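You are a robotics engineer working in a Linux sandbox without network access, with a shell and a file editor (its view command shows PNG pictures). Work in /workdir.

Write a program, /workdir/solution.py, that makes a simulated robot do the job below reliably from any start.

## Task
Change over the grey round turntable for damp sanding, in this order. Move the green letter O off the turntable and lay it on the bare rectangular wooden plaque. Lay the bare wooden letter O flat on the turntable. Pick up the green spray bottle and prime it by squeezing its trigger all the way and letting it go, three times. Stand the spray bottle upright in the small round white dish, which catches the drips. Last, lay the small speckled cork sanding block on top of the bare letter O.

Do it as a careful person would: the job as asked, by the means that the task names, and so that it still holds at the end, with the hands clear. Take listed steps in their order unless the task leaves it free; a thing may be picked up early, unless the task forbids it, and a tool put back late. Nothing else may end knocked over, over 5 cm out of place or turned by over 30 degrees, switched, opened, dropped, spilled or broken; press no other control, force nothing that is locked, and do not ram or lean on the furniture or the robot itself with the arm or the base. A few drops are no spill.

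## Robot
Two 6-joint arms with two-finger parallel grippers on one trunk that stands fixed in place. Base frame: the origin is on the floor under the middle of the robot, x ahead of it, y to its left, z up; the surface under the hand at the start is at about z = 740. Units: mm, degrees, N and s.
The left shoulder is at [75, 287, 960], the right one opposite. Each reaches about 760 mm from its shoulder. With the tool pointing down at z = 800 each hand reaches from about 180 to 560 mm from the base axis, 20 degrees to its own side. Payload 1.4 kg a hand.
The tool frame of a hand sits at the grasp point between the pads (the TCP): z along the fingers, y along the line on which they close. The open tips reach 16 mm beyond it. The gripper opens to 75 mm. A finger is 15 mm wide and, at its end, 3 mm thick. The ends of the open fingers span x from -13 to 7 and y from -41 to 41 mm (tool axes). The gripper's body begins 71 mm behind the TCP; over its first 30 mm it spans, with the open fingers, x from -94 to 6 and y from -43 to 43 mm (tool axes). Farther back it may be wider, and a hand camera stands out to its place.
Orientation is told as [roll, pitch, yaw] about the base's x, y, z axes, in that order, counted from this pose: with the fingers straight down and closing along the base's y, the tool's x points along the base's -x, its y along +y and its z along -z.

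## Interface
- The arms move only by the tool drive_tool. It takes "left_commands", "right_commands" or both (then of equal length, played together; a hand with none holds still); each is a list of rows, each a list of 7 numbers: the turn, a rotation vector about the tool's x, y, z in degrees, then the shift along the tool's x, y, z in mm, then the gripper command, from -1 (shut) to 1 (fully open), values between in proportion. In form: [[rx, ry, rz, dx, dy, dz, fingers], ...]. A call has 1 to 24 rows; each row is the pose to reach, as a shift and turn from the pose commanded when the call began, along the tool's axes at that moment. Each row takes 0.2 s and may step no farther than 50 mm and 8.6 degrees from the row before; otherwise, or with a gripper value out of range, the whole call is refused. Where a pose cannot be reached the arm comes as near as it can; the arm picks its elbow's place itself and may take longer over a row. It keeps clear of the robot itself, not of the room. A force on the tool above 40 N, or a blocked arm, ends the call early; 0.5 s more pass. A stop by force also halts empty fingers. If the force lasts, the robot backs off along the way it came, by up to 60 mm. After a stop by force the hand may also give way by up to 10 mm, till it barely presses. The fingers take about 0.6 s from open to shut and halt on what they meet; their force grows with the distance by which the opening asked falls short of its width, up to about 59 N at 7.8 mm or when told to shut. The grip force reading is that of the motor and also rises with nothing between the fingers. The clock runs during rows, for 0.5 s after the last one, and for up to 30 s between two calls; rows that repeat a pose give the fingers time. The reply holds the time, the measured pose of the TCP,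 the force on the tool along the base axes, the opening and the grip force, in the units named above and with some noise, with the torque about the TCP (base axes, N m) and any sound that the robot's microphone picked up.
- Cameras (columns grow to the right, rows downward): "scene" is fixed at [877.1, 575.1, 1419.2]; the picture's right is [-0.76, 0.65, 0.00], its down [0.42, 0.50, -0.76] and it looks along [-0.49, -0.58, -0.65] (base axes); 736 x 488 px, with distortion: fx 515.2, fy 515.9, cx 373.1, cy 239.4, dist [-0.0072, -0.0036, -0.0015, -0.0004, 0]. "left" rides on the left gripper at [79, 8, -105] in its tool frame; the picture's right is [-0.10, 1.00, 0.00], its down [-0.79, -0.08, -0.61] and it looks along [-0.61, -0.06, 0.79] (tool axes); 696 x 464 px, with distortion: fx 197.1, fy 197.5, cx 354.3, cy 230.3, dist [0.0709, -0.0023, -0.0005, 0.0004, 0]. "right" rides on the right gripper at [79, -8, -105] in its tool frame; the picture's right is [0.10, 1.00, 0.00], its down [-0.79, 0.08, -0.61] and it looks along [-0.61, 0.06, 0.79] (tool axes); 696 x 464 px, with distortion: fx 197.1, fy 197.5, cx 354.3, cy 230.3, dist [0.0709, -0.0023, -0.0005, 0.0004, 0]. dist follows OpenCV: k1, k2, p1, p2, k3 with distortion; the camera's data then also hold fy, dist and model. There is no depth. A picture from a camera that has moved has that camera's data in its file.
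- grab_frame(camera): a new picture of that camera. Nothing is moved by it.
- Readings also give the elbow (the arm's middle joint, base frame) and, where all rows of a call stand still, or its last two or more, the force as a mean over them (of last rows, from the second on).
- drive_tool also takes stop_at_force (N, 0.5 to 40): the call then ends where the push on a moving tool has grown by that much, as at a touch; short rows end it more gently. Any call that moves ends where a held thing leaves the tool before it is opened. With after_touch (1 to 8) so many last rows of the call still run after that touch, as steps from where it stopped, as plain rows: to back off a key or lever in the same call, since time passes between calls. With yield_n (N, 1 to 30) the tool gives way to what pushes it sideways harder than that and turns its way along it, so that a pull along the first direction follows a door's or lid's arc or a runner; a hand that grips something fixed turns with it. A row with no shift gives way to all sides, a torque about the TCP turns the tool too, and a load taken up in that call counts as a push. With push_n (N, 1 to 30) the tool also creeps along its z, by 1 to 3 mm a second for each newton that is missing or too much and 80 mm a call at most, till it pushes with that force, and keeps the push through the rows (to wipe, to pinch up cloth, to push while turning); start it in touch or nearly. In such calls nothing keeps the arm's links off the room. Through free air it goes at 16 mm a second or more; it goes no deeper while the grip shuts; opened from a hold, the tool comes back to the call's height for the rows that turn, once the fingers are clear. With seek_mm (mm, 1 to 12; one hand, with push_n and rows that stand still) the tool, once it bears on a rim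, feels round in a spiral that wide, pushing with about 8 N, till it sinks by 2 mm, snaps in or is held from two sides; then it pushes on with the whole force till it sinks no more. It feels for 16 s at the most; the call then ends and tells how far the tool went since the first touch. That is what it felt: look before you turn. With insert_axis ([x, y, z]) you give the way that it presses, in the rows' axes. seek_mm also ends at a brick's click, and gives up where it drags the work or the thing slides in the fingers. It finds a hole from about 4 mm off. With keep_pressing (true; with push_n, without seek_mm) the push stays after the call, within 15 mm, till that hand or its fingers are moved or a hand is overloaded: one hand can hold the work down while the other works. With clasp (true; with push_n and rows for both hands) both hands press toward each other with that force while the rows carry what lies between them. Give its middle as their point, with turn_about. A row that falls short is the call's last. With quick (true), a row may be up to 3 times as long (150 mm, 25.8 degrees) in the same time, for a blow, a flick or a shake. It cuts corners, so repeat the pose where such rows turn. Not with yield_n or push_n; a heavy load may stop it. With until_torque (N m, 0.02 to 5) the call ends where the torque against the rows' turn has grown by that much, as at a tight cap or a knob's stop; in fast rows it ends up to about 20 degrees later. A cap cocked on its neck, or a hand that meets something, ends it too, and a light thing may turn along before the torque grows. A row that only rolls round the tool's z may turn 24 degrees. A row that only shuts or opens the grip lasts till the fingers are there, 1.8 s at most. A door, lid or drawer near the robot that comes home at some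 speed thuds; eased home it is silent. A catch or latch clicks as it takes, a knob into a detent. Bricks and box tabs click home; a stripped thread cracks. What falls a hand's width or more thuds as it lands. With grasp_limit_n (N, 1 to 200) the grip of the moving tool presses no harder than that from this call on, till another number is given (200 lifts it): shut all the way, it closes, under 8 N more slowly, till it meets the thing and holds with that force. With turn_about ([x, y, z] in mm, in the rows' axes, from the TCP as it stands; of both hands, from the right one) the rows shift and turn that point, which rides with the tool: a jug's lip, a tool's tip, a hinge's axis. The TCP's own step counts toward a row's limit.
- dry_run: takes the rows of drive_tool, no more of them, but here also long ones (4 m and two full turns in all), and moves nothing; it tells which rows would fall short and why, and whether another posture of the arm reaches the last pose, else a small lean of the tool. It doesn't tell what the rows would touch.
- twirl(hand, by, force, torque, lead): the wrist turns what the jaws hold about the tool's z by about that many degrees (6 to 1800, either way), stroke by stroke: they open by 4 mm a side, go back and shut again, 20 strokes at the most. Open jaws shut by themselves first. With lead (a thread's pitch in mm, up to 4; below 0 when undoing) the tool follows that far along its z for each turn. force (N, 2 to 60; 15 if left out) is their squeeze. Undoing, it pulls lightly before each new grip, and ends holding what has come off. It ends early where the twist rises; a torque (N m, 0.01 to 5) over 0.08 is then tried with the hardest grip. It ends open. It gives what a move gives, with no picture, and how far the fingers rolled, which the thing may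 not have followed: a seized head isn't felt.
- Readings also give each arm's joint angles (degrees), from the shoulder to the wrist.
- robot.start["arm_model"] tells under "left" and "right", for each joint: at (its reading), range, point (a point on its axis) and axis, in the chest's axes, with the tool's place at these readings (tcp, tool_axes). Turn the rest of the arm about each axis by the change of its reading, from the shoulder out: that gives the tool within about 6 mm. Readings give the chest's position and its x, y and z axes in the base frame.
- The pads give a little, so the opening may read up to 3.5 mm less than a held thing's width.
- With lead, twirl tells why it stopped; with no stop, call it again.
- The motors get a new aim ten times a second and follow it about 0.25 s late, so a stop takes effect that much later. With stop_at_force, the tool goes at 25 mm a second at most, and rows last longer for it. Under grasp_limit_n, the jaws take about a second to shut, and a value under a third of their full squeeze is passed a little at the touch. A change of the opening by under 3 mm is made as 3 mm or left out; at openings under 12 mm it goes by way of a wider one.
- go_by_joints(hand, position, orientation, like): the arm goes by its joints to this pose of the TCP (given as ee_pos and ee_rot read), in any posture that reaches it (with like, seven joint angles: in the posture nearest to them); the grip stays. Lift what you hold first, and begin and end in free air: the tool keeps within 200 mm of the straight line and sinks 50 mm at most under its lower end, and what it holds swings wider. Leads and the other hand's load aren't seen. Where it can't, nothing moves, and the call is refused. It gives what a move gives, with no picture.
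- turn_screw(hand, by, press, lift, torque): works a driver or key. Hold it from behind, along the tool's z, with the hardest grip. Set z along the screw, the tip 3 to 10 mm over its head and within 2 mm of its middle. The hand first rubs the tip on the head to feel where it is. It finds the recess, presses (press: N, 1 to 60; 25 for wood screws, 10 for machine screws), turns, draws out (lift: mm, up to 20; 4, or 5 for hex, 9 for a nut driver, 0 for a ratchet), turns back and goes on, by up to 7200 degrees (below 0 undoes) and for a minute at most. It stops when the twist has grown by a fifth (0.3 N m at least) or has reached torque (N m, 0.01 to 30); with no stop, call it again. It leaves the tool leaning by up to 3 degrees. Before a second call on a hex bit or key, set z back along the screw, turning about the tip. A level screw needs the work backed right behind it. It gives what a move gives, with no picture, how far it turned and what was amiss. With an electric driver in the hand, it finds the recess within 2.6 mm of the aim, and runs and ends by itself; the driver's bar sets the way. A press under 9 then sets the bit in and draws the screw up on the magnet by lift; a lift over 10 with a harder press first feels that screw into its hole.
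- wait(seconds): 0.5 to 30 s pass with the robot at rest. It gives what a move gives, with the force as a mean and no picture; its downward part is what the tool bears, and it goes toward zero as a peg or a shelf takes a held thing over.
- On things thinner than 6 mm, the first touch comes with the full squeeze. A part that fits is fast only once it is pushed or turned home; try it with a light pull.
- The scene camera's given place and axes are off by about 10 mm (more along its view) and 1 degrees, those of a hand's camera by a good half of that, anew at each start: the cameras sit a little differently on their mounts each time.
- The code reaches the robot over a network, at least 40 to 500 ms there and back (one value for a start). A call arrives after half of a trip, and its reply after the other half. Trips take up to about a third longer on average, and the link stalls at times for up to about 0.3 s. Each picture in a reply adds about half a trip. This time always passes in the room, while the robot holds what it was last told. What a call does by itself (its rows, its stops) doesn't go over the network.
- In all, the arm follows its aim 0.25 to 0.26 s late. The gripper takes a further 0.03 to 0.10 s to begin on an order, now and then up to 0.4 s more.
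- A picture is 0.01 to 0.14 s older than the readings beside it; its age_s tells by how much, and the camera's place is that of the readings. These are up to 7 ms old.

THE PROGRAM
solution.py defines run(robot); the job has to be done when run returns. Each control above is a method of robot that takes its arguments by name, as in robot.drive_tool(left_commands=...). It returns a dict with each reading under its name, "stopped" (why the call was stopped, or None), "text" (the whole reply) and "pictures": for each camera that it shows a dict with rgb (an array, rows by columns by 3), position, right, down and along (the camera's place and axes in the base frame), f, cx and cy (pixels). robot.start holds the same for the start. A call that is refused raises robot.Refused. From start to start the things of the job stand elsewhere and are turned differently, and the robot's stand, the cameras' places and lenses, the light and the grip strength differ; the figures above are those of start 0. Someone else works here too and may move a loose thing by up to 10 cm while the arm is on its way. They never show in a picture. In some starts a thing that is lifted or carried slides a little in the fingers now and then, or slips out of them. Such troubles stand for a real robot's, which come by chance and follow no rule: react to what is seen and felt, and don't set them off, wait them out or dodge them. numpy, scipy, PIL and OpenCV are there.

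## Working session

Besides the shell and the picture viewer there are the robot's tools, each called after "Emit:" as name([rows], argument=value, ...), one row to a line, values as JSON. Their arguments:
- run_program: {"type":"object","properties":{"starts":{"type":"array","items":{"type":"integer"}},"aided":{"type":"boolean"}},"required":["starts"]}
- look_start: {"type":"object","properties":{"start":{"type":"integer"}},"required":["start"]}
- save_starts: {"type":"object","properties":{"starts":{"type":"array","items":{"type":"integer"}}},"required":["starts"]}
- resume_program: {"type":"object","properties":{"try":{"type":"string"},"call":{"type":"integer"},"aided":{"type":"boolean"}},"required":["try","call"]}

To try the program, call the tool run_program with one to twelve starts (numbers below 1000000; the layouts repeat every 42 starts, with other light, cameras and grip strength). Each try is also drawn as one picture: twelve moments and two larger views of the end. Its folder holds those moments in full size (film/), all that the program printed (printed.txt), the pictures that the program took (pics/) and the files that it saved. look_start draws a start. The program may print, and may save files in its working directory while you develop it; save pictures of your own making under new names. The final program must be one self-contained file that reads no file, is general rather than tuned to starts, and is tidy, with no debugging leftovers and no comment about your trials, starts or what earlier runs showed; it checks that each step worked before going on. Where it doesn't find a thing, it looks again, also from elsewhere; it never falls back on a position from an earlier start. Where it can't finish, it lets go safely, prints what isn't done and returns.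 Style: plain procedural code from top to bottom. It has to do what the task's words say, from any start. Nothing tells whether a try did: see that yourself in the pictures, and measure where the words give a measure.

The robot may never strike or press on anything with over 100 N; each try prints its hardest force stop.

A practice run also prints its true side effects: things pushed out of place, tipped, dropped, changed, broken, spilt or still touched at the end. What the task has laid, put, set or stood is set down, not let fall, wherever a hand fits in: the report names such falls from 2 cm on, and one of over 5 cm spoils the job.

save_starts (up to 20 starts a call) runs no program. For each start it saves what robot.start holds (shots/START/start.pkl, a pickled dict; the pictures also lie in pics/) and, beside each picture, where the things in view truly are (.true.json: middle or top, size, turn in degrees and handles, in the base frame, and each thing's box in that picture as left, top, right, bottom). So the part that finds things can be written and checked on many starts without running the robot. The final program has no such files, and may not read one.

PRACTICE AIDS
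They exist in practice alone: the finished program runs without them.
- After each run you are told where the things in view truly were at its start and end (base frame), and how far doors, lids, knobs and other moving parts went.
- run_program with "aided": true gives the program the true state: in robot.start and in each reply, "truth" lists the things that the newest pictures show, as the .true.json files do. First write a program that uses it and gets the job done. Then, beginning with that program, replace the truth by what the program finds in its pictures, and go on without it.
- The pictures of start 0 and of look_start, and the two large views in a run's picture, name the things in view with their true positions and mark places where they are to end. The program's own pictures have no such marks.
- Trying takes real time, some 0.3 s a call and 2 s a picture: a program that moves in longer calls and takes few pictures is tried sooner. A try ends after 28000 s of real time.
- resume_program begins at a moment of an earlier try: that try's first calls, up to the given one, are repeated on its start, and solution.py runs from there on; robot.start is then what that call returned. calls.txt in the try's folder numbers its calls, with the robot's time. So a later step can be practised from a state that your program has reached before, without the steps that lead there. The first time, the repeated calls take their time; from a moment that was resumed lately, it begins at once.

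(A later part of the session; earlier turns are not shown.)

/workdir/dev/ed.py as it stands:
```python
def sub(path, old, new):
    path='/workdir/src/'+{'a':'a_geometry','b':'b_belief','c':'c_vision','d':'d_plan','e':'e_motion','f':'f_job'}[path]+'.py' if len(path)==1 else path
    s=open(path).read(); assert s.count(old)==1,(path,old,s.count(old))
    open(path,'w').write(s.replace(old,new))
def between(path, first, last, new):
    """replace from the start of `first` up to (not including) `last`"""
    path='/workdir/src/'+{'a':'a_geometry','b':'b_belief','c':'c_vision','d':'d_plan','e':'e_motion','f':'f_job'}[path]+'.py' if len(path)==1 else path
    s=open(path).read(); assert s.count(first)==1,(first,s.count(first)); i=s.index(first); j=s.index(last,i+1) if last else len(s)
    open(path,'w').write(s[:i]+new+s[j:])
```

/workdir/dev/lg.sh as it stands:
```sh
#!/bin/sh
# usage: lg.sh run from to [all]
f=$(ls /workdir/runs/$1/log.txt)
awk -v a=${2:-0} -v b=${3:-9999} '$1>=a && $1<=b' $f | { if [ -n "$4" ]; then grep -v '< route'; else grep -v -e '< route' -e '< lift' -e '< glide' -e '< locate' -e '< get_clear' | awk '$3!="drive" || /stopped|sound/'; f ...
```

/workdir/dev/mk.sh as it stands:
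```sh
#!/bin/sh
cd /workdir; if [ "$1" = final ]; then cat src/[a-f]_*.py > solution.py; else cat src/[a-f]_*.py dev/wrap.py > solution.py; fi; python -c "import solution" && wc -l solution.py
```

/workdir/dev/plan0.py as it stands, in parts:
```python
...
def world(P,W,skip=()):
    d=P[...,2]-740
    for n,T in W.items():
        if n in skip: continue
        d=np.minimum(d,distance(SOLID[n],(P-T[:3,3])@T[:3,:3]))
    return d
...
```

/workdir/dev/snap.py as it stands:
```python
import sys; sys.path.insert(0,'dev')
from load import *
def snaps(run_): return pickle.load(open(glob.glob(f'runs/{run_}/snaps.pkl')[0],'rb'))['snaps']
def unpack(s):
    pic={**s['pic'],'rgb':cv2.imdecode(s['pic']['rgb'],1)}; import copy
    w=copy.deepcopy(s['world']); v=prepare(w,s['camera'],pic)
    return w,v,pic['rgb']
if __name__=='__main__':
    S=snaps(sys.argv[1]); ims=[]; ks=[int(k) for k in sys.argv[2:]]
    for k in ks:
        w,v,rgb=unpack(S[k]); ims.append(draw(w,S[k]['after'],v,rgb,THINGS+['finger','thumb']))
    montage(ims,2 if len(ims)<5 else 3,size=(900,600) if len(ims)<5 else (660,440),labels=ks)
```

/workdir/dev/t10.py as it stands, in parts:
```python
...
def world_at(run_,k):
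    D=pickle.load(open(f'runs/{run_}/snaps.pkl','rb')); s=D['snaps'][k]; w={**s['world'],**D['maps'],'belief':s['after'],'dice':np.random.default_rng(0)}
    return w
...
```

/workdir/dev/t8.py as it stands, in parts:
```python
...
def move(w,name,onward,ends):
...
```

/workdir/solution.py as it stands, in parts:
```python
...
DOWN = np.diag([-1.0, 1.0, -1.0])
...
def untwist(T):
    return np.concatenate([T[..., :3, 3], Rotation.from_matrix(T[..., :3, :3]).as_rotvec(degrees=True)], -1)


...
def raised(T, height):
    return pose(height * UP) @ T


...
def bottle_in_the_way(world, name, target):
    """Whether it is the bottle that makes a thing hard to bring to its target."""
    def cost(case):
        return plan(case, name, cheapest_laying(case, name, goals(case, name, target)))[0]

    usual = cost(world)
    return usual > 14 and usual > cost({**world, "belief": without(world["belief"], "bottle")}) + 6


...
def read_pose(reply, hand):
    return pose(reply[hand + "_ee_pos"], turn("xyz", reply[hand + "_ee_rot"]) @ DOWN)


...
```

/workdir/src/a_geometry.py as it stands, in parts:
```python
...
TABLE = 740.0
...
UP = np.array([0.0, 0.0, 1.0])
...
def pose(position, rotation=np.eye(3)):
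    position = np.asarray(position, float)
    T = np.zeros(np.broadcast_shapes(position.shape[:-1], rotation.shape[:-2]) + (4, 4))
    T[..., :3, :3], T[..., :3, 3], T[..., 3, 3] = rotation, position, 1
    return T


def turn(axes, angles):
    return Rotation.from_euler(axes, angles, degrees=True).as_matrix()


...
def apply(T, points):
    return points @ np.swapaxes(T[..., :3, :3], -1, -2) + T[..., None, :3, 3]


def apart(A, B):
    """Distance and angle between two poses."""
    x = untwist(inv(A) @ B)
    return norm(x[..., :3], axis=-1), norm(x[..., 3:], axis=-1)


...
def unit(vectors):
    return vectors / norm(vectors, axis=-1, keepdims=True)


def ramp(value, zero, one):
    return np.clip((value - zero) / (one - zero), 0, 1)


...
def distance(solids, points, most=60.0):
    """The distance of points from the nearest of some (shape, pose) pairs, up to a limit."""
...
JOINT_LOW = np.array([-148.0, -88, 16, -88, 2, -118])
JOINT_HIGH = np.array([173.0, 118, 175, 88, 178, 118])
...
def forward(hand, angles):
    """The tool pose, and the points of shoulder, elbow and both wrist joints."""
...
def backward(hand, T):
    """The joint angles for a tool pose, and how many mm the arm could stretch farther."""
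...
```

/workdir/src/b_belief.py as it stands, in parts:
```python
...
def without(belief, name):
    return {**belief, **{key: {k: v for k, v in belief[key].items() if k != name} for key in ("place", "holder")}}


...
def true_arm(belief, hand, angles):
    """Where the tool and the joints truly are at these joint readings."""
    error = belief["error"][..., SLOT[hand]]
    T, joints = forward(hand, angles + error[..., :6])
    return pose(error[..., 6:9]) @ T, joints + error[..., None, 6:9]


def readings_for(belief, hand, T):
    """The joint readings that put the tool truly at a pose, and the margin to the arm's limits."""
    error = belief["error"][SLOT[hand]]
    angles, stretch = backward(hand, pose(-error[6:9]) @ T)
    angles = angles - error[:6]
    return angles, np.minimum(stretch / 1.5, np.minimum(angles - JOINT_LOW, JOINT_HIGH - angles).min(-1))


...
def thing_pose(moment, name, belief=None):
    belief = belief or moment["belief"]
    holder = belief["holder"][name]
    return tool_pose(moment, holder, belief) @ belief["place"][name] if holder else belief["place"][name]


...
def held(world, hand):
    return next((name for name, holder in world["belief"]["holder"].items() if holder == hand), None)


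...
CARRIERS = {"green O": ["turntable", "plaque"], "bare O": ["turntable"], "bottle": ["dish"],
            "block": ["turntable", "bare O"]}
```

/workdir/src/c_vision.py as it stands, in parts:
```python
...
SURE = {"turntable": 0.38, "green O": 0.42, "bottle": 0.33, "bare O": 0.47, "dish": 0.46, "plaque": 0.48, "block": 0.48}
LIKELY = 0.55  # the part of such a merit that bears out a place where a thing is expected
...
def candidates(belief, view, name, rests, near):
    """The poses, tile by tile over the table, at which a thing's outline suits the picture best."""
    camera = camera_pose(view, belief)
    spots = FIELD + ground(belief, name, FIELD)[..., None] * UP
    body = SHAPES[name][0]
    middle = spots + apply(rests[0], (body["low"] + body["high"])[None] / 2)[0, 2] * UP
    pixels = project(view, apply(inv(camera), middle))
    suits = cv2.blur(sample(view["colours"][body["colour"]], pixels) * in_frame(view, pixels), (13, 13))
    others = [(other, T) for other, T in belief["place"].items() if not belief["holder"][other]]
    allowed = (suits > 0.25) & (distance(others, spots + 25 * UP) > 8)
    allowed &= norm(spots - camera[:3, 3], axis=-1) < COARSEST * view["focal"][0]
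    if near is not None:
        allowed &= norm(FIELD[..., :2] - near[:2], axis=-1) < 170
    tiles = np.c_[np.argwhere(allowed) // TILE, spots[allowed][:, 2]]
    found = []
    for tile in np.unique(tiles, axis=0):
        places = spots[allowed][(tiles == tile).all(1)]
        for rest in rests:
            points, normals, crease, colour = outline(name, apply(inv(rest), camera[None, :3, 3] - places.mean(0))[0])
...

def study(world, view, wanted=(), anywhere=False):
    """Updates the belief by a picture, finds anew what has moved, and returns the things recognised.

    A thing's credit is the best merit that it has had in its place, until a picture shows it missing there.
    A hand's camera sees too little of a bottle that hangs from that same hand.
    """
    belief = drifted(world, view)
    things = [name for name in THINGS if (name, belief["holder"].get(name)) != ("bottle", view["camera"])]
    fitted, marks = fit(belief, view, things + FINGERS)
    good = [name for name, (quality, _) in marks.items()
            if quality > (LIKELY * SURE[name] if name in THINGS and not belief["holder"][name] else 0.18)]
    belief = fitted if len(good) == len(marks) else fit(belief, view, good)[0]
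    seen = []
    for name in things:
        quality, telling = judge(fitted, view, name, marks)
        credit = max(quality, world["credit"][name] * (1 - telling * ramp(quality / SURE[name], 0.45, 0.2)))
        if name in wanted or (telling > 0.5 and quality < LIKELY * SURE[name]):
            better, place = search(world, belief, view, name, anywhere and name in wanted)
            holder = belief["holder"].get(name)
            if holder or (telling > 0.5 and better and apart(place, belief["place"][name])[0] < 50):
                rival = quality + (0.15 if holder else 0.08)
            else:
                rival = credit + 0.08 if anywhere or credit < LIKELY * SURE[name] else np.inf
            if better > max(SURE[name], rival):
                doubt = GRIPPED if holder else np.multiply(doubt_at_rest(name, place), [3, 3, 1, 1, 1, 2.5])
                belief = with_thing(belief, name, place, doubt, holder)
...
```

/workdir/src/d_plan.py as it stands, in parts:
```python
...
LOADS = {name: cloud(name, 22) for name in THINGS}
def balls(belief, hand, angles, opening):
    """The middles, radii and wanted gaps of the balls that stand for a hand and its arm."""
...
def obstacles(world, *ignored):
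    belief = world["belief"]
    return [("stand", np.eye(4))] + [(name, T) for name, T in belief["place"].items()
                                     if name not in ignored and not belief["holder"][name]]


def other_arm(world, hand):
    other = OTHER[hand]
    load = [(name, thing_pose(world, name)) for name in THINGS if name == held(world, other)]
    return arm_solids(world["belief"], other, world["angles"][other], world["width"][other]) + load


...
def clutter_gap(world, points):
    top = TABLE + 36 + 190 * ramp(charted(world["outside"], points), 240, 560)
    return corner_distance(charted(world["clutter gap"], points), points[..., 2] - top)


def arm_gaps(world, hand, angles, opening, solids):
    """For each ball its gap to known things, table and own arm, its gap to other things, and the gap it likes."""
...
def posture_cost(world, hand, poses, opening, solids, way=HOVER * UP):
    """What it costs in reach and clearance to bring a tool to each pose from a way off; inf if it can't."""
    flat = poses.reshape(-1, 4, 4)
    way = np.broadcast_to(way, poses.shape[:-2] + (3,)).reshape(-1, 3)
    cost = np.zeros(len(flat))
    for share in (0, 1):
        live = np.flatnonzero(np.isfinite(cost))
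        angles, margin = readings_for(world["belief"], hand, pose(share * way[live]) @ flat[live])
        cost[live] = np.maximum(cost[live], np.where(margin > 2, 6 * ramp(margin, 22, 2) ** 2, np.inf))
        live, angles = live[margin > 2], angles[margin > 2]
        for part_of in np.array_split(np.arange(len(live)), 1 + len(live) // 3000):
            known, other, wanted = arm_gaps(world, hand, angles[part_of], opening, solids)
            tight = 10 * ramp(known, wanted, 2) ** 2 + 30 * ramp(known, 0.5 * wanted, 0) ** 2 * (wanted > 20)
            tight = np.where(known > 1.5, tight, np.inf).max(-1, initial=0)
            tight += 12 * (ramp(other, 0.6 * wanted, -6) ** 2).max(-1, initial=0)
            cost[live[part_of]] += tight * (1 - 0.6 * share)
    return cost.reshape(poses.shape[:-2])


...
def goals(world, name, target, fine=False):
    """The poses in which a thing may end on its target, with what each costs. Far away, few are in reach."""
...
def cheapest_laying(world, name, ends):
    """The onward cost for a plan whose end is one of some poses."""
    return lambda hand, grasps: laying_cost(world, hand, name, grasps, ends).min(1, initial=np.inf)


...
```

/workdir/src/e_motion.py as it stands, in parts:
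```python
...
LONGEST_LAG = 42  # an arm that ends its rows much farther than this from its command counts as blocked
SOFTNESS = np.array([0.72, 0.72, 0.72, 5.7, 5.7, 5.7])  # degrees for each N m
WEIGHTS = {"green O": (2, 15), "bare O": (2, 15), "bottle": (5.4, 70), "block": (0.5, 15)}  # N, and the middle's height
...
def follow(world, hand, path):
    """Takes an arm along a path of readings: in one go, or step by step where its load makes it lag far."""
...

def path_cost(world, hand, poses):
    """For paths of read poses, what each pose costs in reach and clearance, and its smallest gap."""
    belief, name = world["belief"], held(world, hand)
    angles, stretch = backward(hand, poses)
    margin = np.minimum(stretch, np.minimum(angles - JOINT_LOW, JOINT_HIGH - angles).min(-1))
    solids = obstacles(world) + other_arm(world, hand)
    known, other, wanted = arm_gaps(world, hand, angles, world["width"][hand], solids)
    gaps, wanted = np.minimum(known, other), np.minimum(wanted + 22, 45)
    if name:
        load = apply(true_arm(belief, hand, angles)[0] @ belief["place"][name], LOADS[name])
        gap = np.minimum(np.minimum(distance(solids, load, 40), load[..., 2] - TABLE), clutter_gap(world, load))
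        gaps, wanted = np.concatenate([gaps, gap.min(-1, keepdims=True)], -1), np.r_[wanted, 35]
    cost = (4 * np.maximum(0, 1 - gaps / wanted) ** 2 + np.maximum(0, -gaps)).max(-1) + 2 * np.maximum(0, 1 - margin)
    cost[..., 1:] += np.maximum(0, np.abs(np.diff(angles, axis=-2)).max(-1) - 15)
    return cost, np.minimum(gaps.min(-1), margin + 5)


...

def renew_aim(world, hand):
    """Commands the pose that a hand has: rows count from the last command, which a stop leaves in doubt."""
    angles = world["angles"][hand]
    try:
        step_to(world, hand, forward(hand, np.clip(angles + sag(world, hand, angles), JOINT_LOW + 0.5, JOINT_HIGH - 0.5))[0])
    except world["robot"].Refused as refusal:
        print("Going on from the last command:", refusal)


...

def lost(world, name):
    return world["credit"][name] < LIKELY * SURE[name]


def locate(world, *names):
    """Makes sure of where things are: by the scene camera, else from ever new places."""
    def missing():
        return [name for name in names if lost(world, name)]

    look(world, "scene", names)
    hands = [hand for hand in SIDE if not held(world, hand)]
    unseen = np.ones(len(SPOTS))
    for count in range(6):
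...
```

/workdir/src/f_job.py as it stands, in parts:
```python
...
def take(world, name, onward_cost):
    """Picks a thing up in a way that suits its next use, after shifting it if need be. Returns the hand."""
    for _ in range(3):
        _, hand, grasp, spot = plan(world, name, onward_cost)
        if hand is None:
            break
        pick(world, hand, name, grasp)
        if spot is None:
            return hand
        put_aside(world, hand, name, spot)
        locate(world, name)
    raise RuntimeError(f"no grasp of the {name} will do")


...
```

```bash
cd /workdir; export OMP_NUM_THREADS=1; a=$(grep '!!' runs/018_start36/log.txt | head -1 | awk '{print $1}'); W=150 dev/lg.sh 018_start36 $((a-5)) $((a+1)) | grep -e look -e '!!' -e plan | head -8; python - <<'E'
import sys; sys.path.insert(0,'dev')
from ed import *
sub('c','''    others = [(other, T) for other, T in belief["place"].items() if not belief["holder"][other]]
''','''    others = [(other, T) for other, T in belief["place"].items()
              if not belief["holder"][other] and name not in CARRIERS.get(other, ())]
''')
sub('c','''def study(world''','''def lost(world, name):
    return world["credit"][name] < LIKELY * SURE[name]


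def vouched_for(world, name):
    """Whether what has been laid on a thing is still seen there, so that the thing itself must be beneath it."""
    places = world["belief"]["place"]
    loads = [load for load in world["touched"] if name in CARRIERS[load] and not world["belief"]["holder"][load]]
    return any(norm((places[load] - places[name])[:2, 3]) < 50 and not lost(world, load) for load in loads)


def study(world''')
sub('e','''def lost(world, name):
    return world["credit"][name] < LIKELY * SURE[name]


''','')
sub('c','''        if name in wanted or (telling > 0.5 and quality < LIKELY * SURE[name]):
''','''        if vouched_for(world, name):
            credit = max(credit, world["credit"][name])
        elif name in wanted or (telling > 0.5 and quality < LIKELY * SURE[name]):
''')
sub('d','''        cost[live] = np.maximum(cost[live], np.where(margin > 2, 6 * ramp(margin, 22, 2) ** 2, np.inf))
''','''        strain = 6 * ramp(margin, 22, 2) ** 2 + 10 * ramp(margin, 9, 2) ** 2 + 5 * ramp(angles[:, 0], 50, 90) ** 2
        cost[live] = np.maximum(cost[live], np.where(margin > 2, strain, np.inf))
''')
between('e','def path_cost(','def renew_aim(','''def path_cost(world, hand, poses, berth=BERTH):
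    """For paths of read poses, what each pose costs in reach and clearance, and its smallest gap."""
    belief, name = world["belief"], held(world, hand)
    angles, stretch = backward(hand, poses)
    margin = np.minimum(stretch, np.minimum(angles - JOINT_LOW, JOINT_HIGH - angles).min(-1))
    solids, neighbour = obstacles(world), other_arm(world, hand)
    known, other, wanted = arm_gaps(world, hand, angles, world["width"][hand], solids)
    points, radii, _ = balls(belief, hand, angles, world["width"][hand])
    gaps = np.minimum(np.minimum(known, other), distance(neighbour, points, 85 + berth) - radii - berth)
    wanted = np.minimum(wanted + 22, 45)
    if name:
        load = apply(true_arm(belief, hand, angles)[0] @ belief["place"][name], LOADS[name])
        gap = np.minimum(np.minimum(distance(solids + neighbour, load, 40), load[..., 2] - TABLE), clutter_gap(world, load))
        gaps, wanted = np.concatenate([gaps, gap.min(-1, keepdims=True)], -1), np.r_[wanted, 35]
    cost = (4 * np.maximum(0, 1 - gaps / wanted) ** 2 + np.maximum(0, -gaps)).max(-1)
    cost += 2 * np.maximum(0, 1 - margin) + 2 * ramp(stretch, 18, 0) ** 2
    cost[..., 1:] += np.maximum(0, np.abs(np.diff(angles, axis=-2)).max(-1) - 15)
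    return cost, np.minimum(gaps.min(-1), margin + 5)


def route(world, hand, goal, berth):
    """A path of readings up to a goal: the joints' own way, bent round whatever is in it."""
    start = world["angles"][hand]
    ends = forward(hand, np.array([start, goal]))[0]
    shares = np.linspace(0, 1, int(np.clip(max(np.abs(goal - start).max() / 3.5, apart(*ends)[0] / 16), 9, 48)))
    direct = forward(hand, start + np.outer(shares, goal - start))[0]
    if held(world, hand):
        upward = unit(ends[0, 2, :3] + np.outer(shares, ends[1, 2, :3] - ends[0, 2, :3]))
        leaning = np.einsum("nij,nj->ni", direct[:, :3, :3], upward)
        righting = np.cross(leaning, UP) / np.sinc(np.arccos(np.clip(leaning[:, 2:], -0.99, 1)) / np.pi)
        direct[:, :3, :3] = Rotation.from_rotvec(righting).as_matrix() @ direct[:, :3, :3]
    knots = [0, 0.14, 0.38, 0.62, 0.86, 1]
    hats = np.array([np.interp(shares, knots, np.eye(6)[k]) for k in range(1, 5)]).T
    arches = [aside * turn("z", heading)[:, 0] + height * UP for height in (0, 30, 60, 110, 170, 240)
              for aside, heading in [(0, 0)] + [(90, heading) for heading in range(0, 360, 60)]]
    bends = np.array([0.6, 1, 1, 0.6])[:, None] * np.array(arches)[:, None]
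    spread = np.full((4, 3), 20 + 0.1 * apart(*ends)[0])
    for count in range(24):
        paths = pose(hats @ bends) @ direct
        cost, gaps = path_cost(world, hand, paths, berth)
        length = norm(np.diff(paths[..., :3, 3], axis=1), axis=-1).sum(1)
        dip = np.maximum(0, ends[:, 2, 3].min() - 10 - paths[..., 2, 3]).sum(1)
        order = np.argsort(cost.sum(1) + length / 100 + dip / 20)
        best, best_cost, gap = paths[order[0]], cost[order[0]], gaps[order[0]]
        if best_cost.max() < 0.3 + best_cost[[0, -1]].max() and (best_cost.mean() < 0.3 or count > 8):
            break
        elite = bends[order[:8]]
        spread = 0.7 * spread + 0.3 * elite.std(0) if count else spread
        noise = world["dice"].standard_normal((2, 100, 4, 3))
        bends = np.concatenate([elite, elite[0] + 0.7 * spread * (noise[0] + noise[1, :, :1])])
    if gap.min() < min(2, gap[0] - 3, gap[-1] - 3):
        raise RuntimeError(f"no clear path for the {hand} arm")
    return backward(hand, best[1:])[0]


''')
sub('e','''    for _ in range(3):
        renew_aim(world, hand)
        follow(world, hand, route(world, hand, readings_for(world["belief"], hand, T)[0]))
''','''    for count in range(3):
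        renew_aim(world, hand)
        follow(world, hand, route(world, hand, readings_for(world["belief"], hand, T)[0], BERTH + 10 * count))
''')
sub('e','''SOFTNESS =''','''BERTH = 22  # the robot halts an arm that comes nearer than this to the other one
SOFTNESS =''')
E
cat > /tmp/g.py <<'E'
import sys; sys.path.insert(0,'dev')
from t10 import *
w=world_at('018_start10',51); w['width']={'left':24,'right':75}; L=np.array([44.6,16.6,110.6,-14.8,29.5,-20.6])
for q in ([83.9,8.6,124.4,63.2,149.7,-66.3],[50.7,-14.5,130,66.9,136.2,-24.3]):
  for b in (22,32,42):
    w['angles']={'right':np.array(q),'left':L}; t=time.time()
    try:
        r=route(w,'right',np.array([-50.6,-8.1,95.7,71.7,90.4,3.1]),b); g=path_cost(w,'right',forward('right',r)[0],b)[1]; print(b,'%.1fs'%(time.time()-t),g.round().astype(int))
    except RuntimeError as e: print(b,e)
E
python /tmp/g.py
```

```text
150 426.1 look#58 right blo | pla blo | (-6,-3,-1) bot(1,-3,-1 t4/3)
152 429.9 look#59 right blo | blo | JUMP [blo] (-6,-3,-1) bot(1,-3,-1 t4/3)
152 429.9 !! home_in RuntimeError(the right hand did not come in line with the block)
152 429.9 !! pick RuntimeError(the right hand did not come in line with the block)
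153 429.9 look#60 scene bar blo | tur bot bar dis pla blo | (-6,-3,-1) bot(1,-4,-1 t4/3)
153 429.9 < plan [block] cost 2.5 right [199.9 -265.6 763.9] h-151 t15 spot False
22 0.7s [ 8  7 13 12  9  8  8 10 13 16 20 23 25 26 25 25 24 23 22 21 20 19 18 19 19 20 20 21 22 23 24 24 24 23 22 22 21]
32 0.8s [ 0  1 10 11  8  7  7  7  8 10 13 16 18 19 18 17 16 15 14 13 13 13 12 12 12 12 12 11 11 11 11 11 14 16 18 20 21]
42 no clear path for the right arm
22 0.4s [23 23 23 24 24 24 24 23 23 22 22 21 20 20 20 19 19 19 19 19 19 19 20 20 20 21 21]
32 0.4s [19 14 11 12 12 12 12 12 12 12 13 14 15 16 17 17 18 18 19 19 19 20 20 20 20 21 21]
42 0.4s [20 24 25 26 25 23 22 21 20 19 18 18 18 18 18 18 18 18 18 18 19 19 19 19 20 21 21]
```

```bash
cd /workdir; export OMP_NUM_THREADS=1; dev/mk.sh; python dev/t8.py 0 1 2 3 4 10 14 15 16 19 22 23 29 30 31 34 37 38 | sed 's/ L / /g'
```

```text
1857 solution.py
 0 18r*t56 >0,9 a10 | 0rt27 | 1lt50 p0 d0 | 1rt36 | 7s
 1 9lt56 >12,18 a40 | 1rt47 | 0lt45 p0 d0 | 2rt52 | 3s
 2 7rt27 @740 1lt47 >0,6 a0 | 0rt36 | 5lt75 p2 d1 | 6lt0 @740 0rt36 | 13s
 3 10rt27 @799 4lt60 >0,-3 a0 | 0rt36 | 1lt60 p0 d0 | 6lt36 @740 0rt36 | 20s
 4 ASIDE 9lt40 [600 240] 14rt52 @740g10 6lt52 >-18,6 a5 | 0rt36 | 3lt75 p1 d0 | 0rt47 | 12s
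10 ASIDE 5lt75 [750 270] 9lt60 Lm8 >18,-3 a0 | 3rt15 | 5lt75 p3 d0 | 1rt42 | 7s
14 ASIDE 5lt50 [630 300] 10rt47 @740 4lt52 >-12,0 a0 | 0rt36 | 7lt75 p1 d2 | 0rt47 | 7s
15 ASIDE 5lt70 [720 210] 6lt60 Lm10 >12,-9 a0 | 0rt27 | 2lt70 p1 d0 | 0rt42 | 4s
16 9lt60m6 >0,0 a0 | 2rt52 | 1lt40 p1 d0 | 5rt52 | 2s
19 20r*t56 Lg12 >0,-3 a0 | 0rt36 | 8rt45 @740 2lt55 p1 d0 | 0rt36 | 20s
22 12rt60 Lm8 >0,-3 a30 | 0rt36 | 1lt45 p1 d0 | 0rt36 | 9s
23 ASIDE 9rt45 @740 3lt75 [750 390] 6rt36 @740 0lt42 >0,0 a0 | 0rt36 | 6lt75 p4 d0 | 7rt47 | 12s
29 ASIDE 2lt75 [750 240] 20lt60 Lm8 >-36,-0 a10 | 0rt27 | 6lt75 p4 d0 | 0rt42 | 10s
30 15rt60 >-6,-12 a65 | 0rt27 | 4lt35 p2 d0 | 0rt42 | 17s
31 ASIDE 2lt75 [750 270] 13rt47 @740 5lt52 >-12,3 a5 | 0rt42 | 6lt75 p4 d0 | 1rt47 | 17s
34 41r*t56 Lg10m6 >-36,-3 a35 | 0rt36 | 4lt45 p2 d0 | 0rt36 | 12s
37 ASIDE 12lt55 [630 150] 35r*t56 Lm5 >36,-18 a20 | 1rt42 | 5lt75 p1 d0 | 0rt47 | 9s
38 11rt60 Lm10 >-12,12 a20 | 0rt27 | 5lt40 p3 d1 | 0rt36 | 6s
```

```bash
cd /workdir; export OMP_NUM_THREADS=1; python - <<'E'
import sys; sys.path.insert(0,'dev')
from ed import *
sub('d','10 * ramp(margin, 9, 2) ** 2','10 * ramp(margin, 10, 2)')
E
cat > /tmp/g.py <<'E'
import sys; sys.path.insert(0,'dev')
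from t8 import *
def j(i):
    w=pickle.load(open(f'/tmp/w{i}.pkl','rb')); o=f'{i} '
    for case in (w,{**w,'belief':without(w['belief'],'bottle')}):
        e=goals(case,'green O','plaque'); o+=move(case,'green O',cheapest_laying(case,'green O',e),e)[0]
        r=inv(thing_pose(case,'plaque'))@thing_pose(case,'green O'); o+='>%.0f,%.0f a%.0f || '%(*r[:2,3],abs(np.degrees(np.arctan2(r[1,0],r[0,0]))%180-90))
    return o
from multiprocessing import Pool
for l in Pool(2).imap(j,[0,4,10,14,15,16,19,22,23,29,30,31,34,37,38]): print(l)
E
python /tmp/g.py
```

```text
0 18r*t56 L >0,9 a10 || 18r*t56 L >-12,6 a10 || 
4 26rt60 Lg13m10 >-36,9 a85 || 12rt47 @740 6lt52 L >-18,6 a5 || 
10 18lt60 L >18,-15 a30 || 9lt60 L >18,-6 a5 || 
14 22rt60 Lm8 >-24,3 a70 || 10rt47 @740 4lt52 L >-12,0 a0 || 
15 20l*t56 L >12,0 a20 || 6lt60 Lm10 >12,-9 a0 || 
16 12lt60m6 L >0,0 a0 || 12lt60m6 L >0,0 a0 || 
19 20r*t56 Lg12 >0,-3 a0 || 17r*t56 L >12,0 a0 || 
22 12rt60 L >0,0 a30 || 8lt60m8 L >0,-3 a0 || 
23 15rt47 @740 1lt42 L >0,0 a0 || 6rt36 @740 0lt42 L >0,0 a0 || 
29 NONE >30,-154 a8 || 21lt60 Lm10 >-36,-3 a10 || 
30 15rt60 L >-6,-12 a65 || 11rt36 @798 5lt60 L >-6,-3 a0 || 
31 44rt64 Lg8m4 >-30,9 a70 || 13rt47 @740 5lt52 L >-12,3 a5 || 
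34 43r*t56 Lg10m6 >-36,-3 a35 || 43r*t56 Lg10m6 >-36,-3 a35 || 
37 NONE >-33,174 a4 || 38r*t56 Lm5 >36,-18 a20 || 
38 11rt60 Lm10 >-12,12 a20 || 11rt60 Lm10 >-12,12 a20 || 
```

```bash
cd /workdir; export OMP_NUM_THREADS=1; python - <<'E'
import sys; sys.path.insert(0,'dev')
from ed import *
sub('d','usual > 14 and usual > cost({**world, "belief": without(world["belief"], "bottle")}) + 6','usual > 19 and usual > cost({**world, "belief": without(world["belief"], "bottle")}) + 8')
E
cat src/[a-f]_*.py > solution.py; cat >> solution.py <<'E'

np.set_printoptions(precision=1,suppress=True,linewidth=220)
def run(robot):
    r=robot.start; h='left'; T=raised(read_pose(r,h),10)
    def go(aim):
        o=Rotation.from_matrix(aim[:3,:3]@DOWN).as_euler('xyz',degrees=True)
        r=robot.go_by_joints(hand=h,position=aim[:3,3].tolist(),orientation=o.tolist(),like=np.insert(backward(h,aim)[0],2,0).tolist())
        print('J %.0f'%backward(h,read_pose(r,h))[1],aim[:3,3],r[h+'_ee_pos'],r[h+'_contact_force'],(r['stopped'] or '')[:60])
    def rows(A,B,n):
        st=untwist(inv(A)@B); r=robot.drive_tool(left_commands=[[*(st[3:]*k/n),*(st[:3]*k/n),0.7] for k in range(1,n+1)])
        print('D %d %.0f'%(n,backward(h,read_pose(r,h))[1]),B[:3,3],r[h+'_ee_pos'],r[h+'_contact_force'],(r['stopped'] or '')[:60])
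    for dz in (0,-8,-16,-24,-30,-20,-10,0,10,0,-30,0): go(raised(T,dz))
    for n in (3,8,16):
        go(T); rows(T,raised(T,-30),n); go(raised(T,-30)); rows(raised(T,-30),T,n)
E
```

```text
(no output)
```

Emit:
resume_program(try="018_start16", call=47)

```text
start 16: the program ran to its end; ended at 141 s after 24 calls; force stops 0; side effects: none; picture: runs/020_start16/film.png
truly, at the start (base frame, mm): ring letter middle [687.0, -8.0, 813.0], turned 15.0 degrees; bare plaque middle [604.0, 153.0, 749.0], turned -176.0 degrees; bare oh letter middle [601.0, -290.0, 755.0], turned -164.0 degrees; banding wheel top top [690.0, -40.0, 798.0], turned -90.0 degrees; water mister middle [348.0, -23.0, 852.0], turned 143.0 degrees; small spray bottle trigger middle [372.0, -42.0, 920.0], turned to -0.0 degrees (shut 0.0, open 20.0); mixing dish middle [467.0, 321.0, 754.0], turned -118.0 degrees; sanding block middle [366.0, -184.0, 755.0], turned 49.0 degrees; bare ell letter middle [640.0, 428.0, 755.0], turned -90.0 degrees; banding wheel head middle [690.0, -40.0, 792.0], turned to -0.0 degrees (shut 0.0, open 360.0)
truly, at the end (base frame, mm): ring letter middle [687.0, -8.0, 813.0], turned 15.0 degrees; bare plaque middle [604.0, 153.0, 749.0], turned -176.0 degrees; bare oh letter middle [601.0, -290.0, 755.0], turned -164.0 degrees; banding wheel top top [690.0, -40.0, 798.0], turned -90.0 degrees; water mister middle [348.0, -23.0, 852.0], turned 143.0 degrees; mixing dish middle [467.0, 321.0, 754.0], turned -118.0 degrees; sanding block middle [366.0, -184.0, 755.0], turned 49.0 degrees; banding wheel head middle [690.0, -40.0, 792.0], turned to -0.0 degrees (shut 0.0, open 360.0); banding wheel middle [690.0, -40.0, 762.0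], turned -90.0 degrees; plain mint letter middle [905.0, -30.0, 755.0], turned -10.0 degrees; bare aitch letter middle [640.0, 285.0, 755.0], turned -93.0 degrees; plastic spatula middle [1004.0, -53.0, 747.0], turned -86.0 degrees; stencilled serif letter middle [463.0, -743.0, 755.0], turned -90.0 degrees; mosaic letter middle [568.0, -577.0, 755.0], turned -90.0 degrees
truly, parts that move: small spray bottle trigger turns from 0 (shut) to 20 (open) degrees: -0 at the start, -0 to -0 on the way, -0 at the end; banding wheel head turns from 0 (shut) to 360 (open) degrees: -0 at the start, -0 to -0 on the way, -0 at the end; glue gun switch slides from 0 (shut) to 16 (open) mm: 0 at the start, 0 to 0 on the way, 0 at the end; glue gun trigger turns from 0 (shut) to 22 (open) degrees: -0 at the start, -0 to -0 on the way, -0 at the end
J 6 [648.6 -18.3 910.7] [649.7, -17.8, 915.0] [-1.0, 1.4, -0.8] 
J 7 [648.6 -18.3 902.7] [648.3, -17.3, 897.7] [9.0, -2.6, -0.1] 
J 8 [648.6 -18.3 894.7] [647.9, -17.4, 887.2] [13.1, -4.2, -1.5] 
J 10 [648.6 -18.3 886.7] [647.4, -17.1, 874.6] [7.8, -2.1, -0.4] 
J 10 [648.6 -18.3 880.7] [647.6, -16.9, 869.2] [11.9, -3.9, -1.2] 
J 10 [648.6 -18.3 890.7] [646.8, -17.6, 881.3] [-11.0, 3.2, -0.9] 
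J 8 [648.6 -18.3 900.7] [650.2, -17.3, 905.7] [-14.9, 5.1, -1.0] 
J 6 [648.6 -18.3 910.7] [648.8, -17.7, 916.3] [-14.7, 4.2, -1.4] 
J 5 [648.6 -18.3 920.7] [647.7, -17.0, 922.7] [-23.8, 8.4, -4.4] 
J 5 [648.6 -18.3 910.7] [646.0, -16.7, 895.5] [2.1, -0.6, -2.1] 
J 10 [648.6 -18.3 880.7] [644.2, -16.6, 852.2] [15.6, -5.1, -2.5] 
J 6 [648.6 -18.3 910.7] [651.0, -18.1, 917.7] [-5.1, 2.5, -2.0] 
J 6 [648.6 -18.3 910.7] [649.5, -17.9, 919.6] [-11.7, 5.7, -1.0] 
D 3 11 [648.6 -18.3 880.7] [647.8, -18.0, 870.7] [10.3, -3.7, 0.0] 
J 11 [648.6 -18.3 880.7] [647.7, -17.2, 869.0] [11.1, -3.8, -0.7] 
D 3 6 [648.6 -18.3 910.7] [648.9, -18.8, 918.7] [-14.7, 5.4, 0.1] 
J 6 [648.6 -18.3 910.7] [649.0, -17.9, 916.4] [-12.3, 5.0, -2.2] 
D 8 11 [648.6 -18.3 880.7] [647.4, -17.1, 869.7] [9.5, -3.4, -1.0] 
J 11 [648.6 -18.3 880.7] [647.4, -17.0, 869.7] [9.0, -3.1, -0.6] 
D 8 6 [648.6 -18.3 910.7] [649.8, -18.3, 918.2] [-9.2, 3.6, -0.7] 
J 6 [648.6 -18.3 910.7] [649.3, -18.6, 918.5] [-15.3, 4.8, -0.8] 
D 16 11 [648.6 -18.3 880.7] [647.2, -17.3, 870.1] [9.9, -3.1, -0.8] 
J 11 [648.6 -18.3 880.7] [647.2, -17.2, 870.2] [9.4, -3.6, -0.7] 
D 16 6 [648.6 -18.3 910.7] [650.2, -17.8, 917.8] [-12.9, 3.9, -0.4]
```

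```bash
cd /workdir; export OMP_NUM_THREADS=1; python - <<'E'
import sys; sys.path.insert(0,'dev')
from ed import *
sub('d','10 * ramp(margin, 10, 2)','16 * ramp(margin, 10, 2)')
E
python dev/t8.py 16 34 37 29| sed 's/ L / /g'; dev/mk.sh
```

```text
16 12lt64 @799 1lt56 >0,0 a0 | 2rt52 | 1lt40 p1 d0 | 5rt52 | 15s
34 46r*t56 Lg10m6 >-36,-3 a35 | 0rt36 | 4lt45 p2 d0 | 0rt36 | 12s
37 ASIDE 12lt55 [630 150] 42r*t56 Lm5 >36,-18 a20 | 1rt42 | 5lt75 p1 d0 | 0rt47 | 9s
29 ASIDE 2lt75 [750 240] 21lt60 Lm10 >-36,-3 a10 | 0rt27 | 6lt75 p4 d0 | 0rt42 | 11s
1857 solution.py
```

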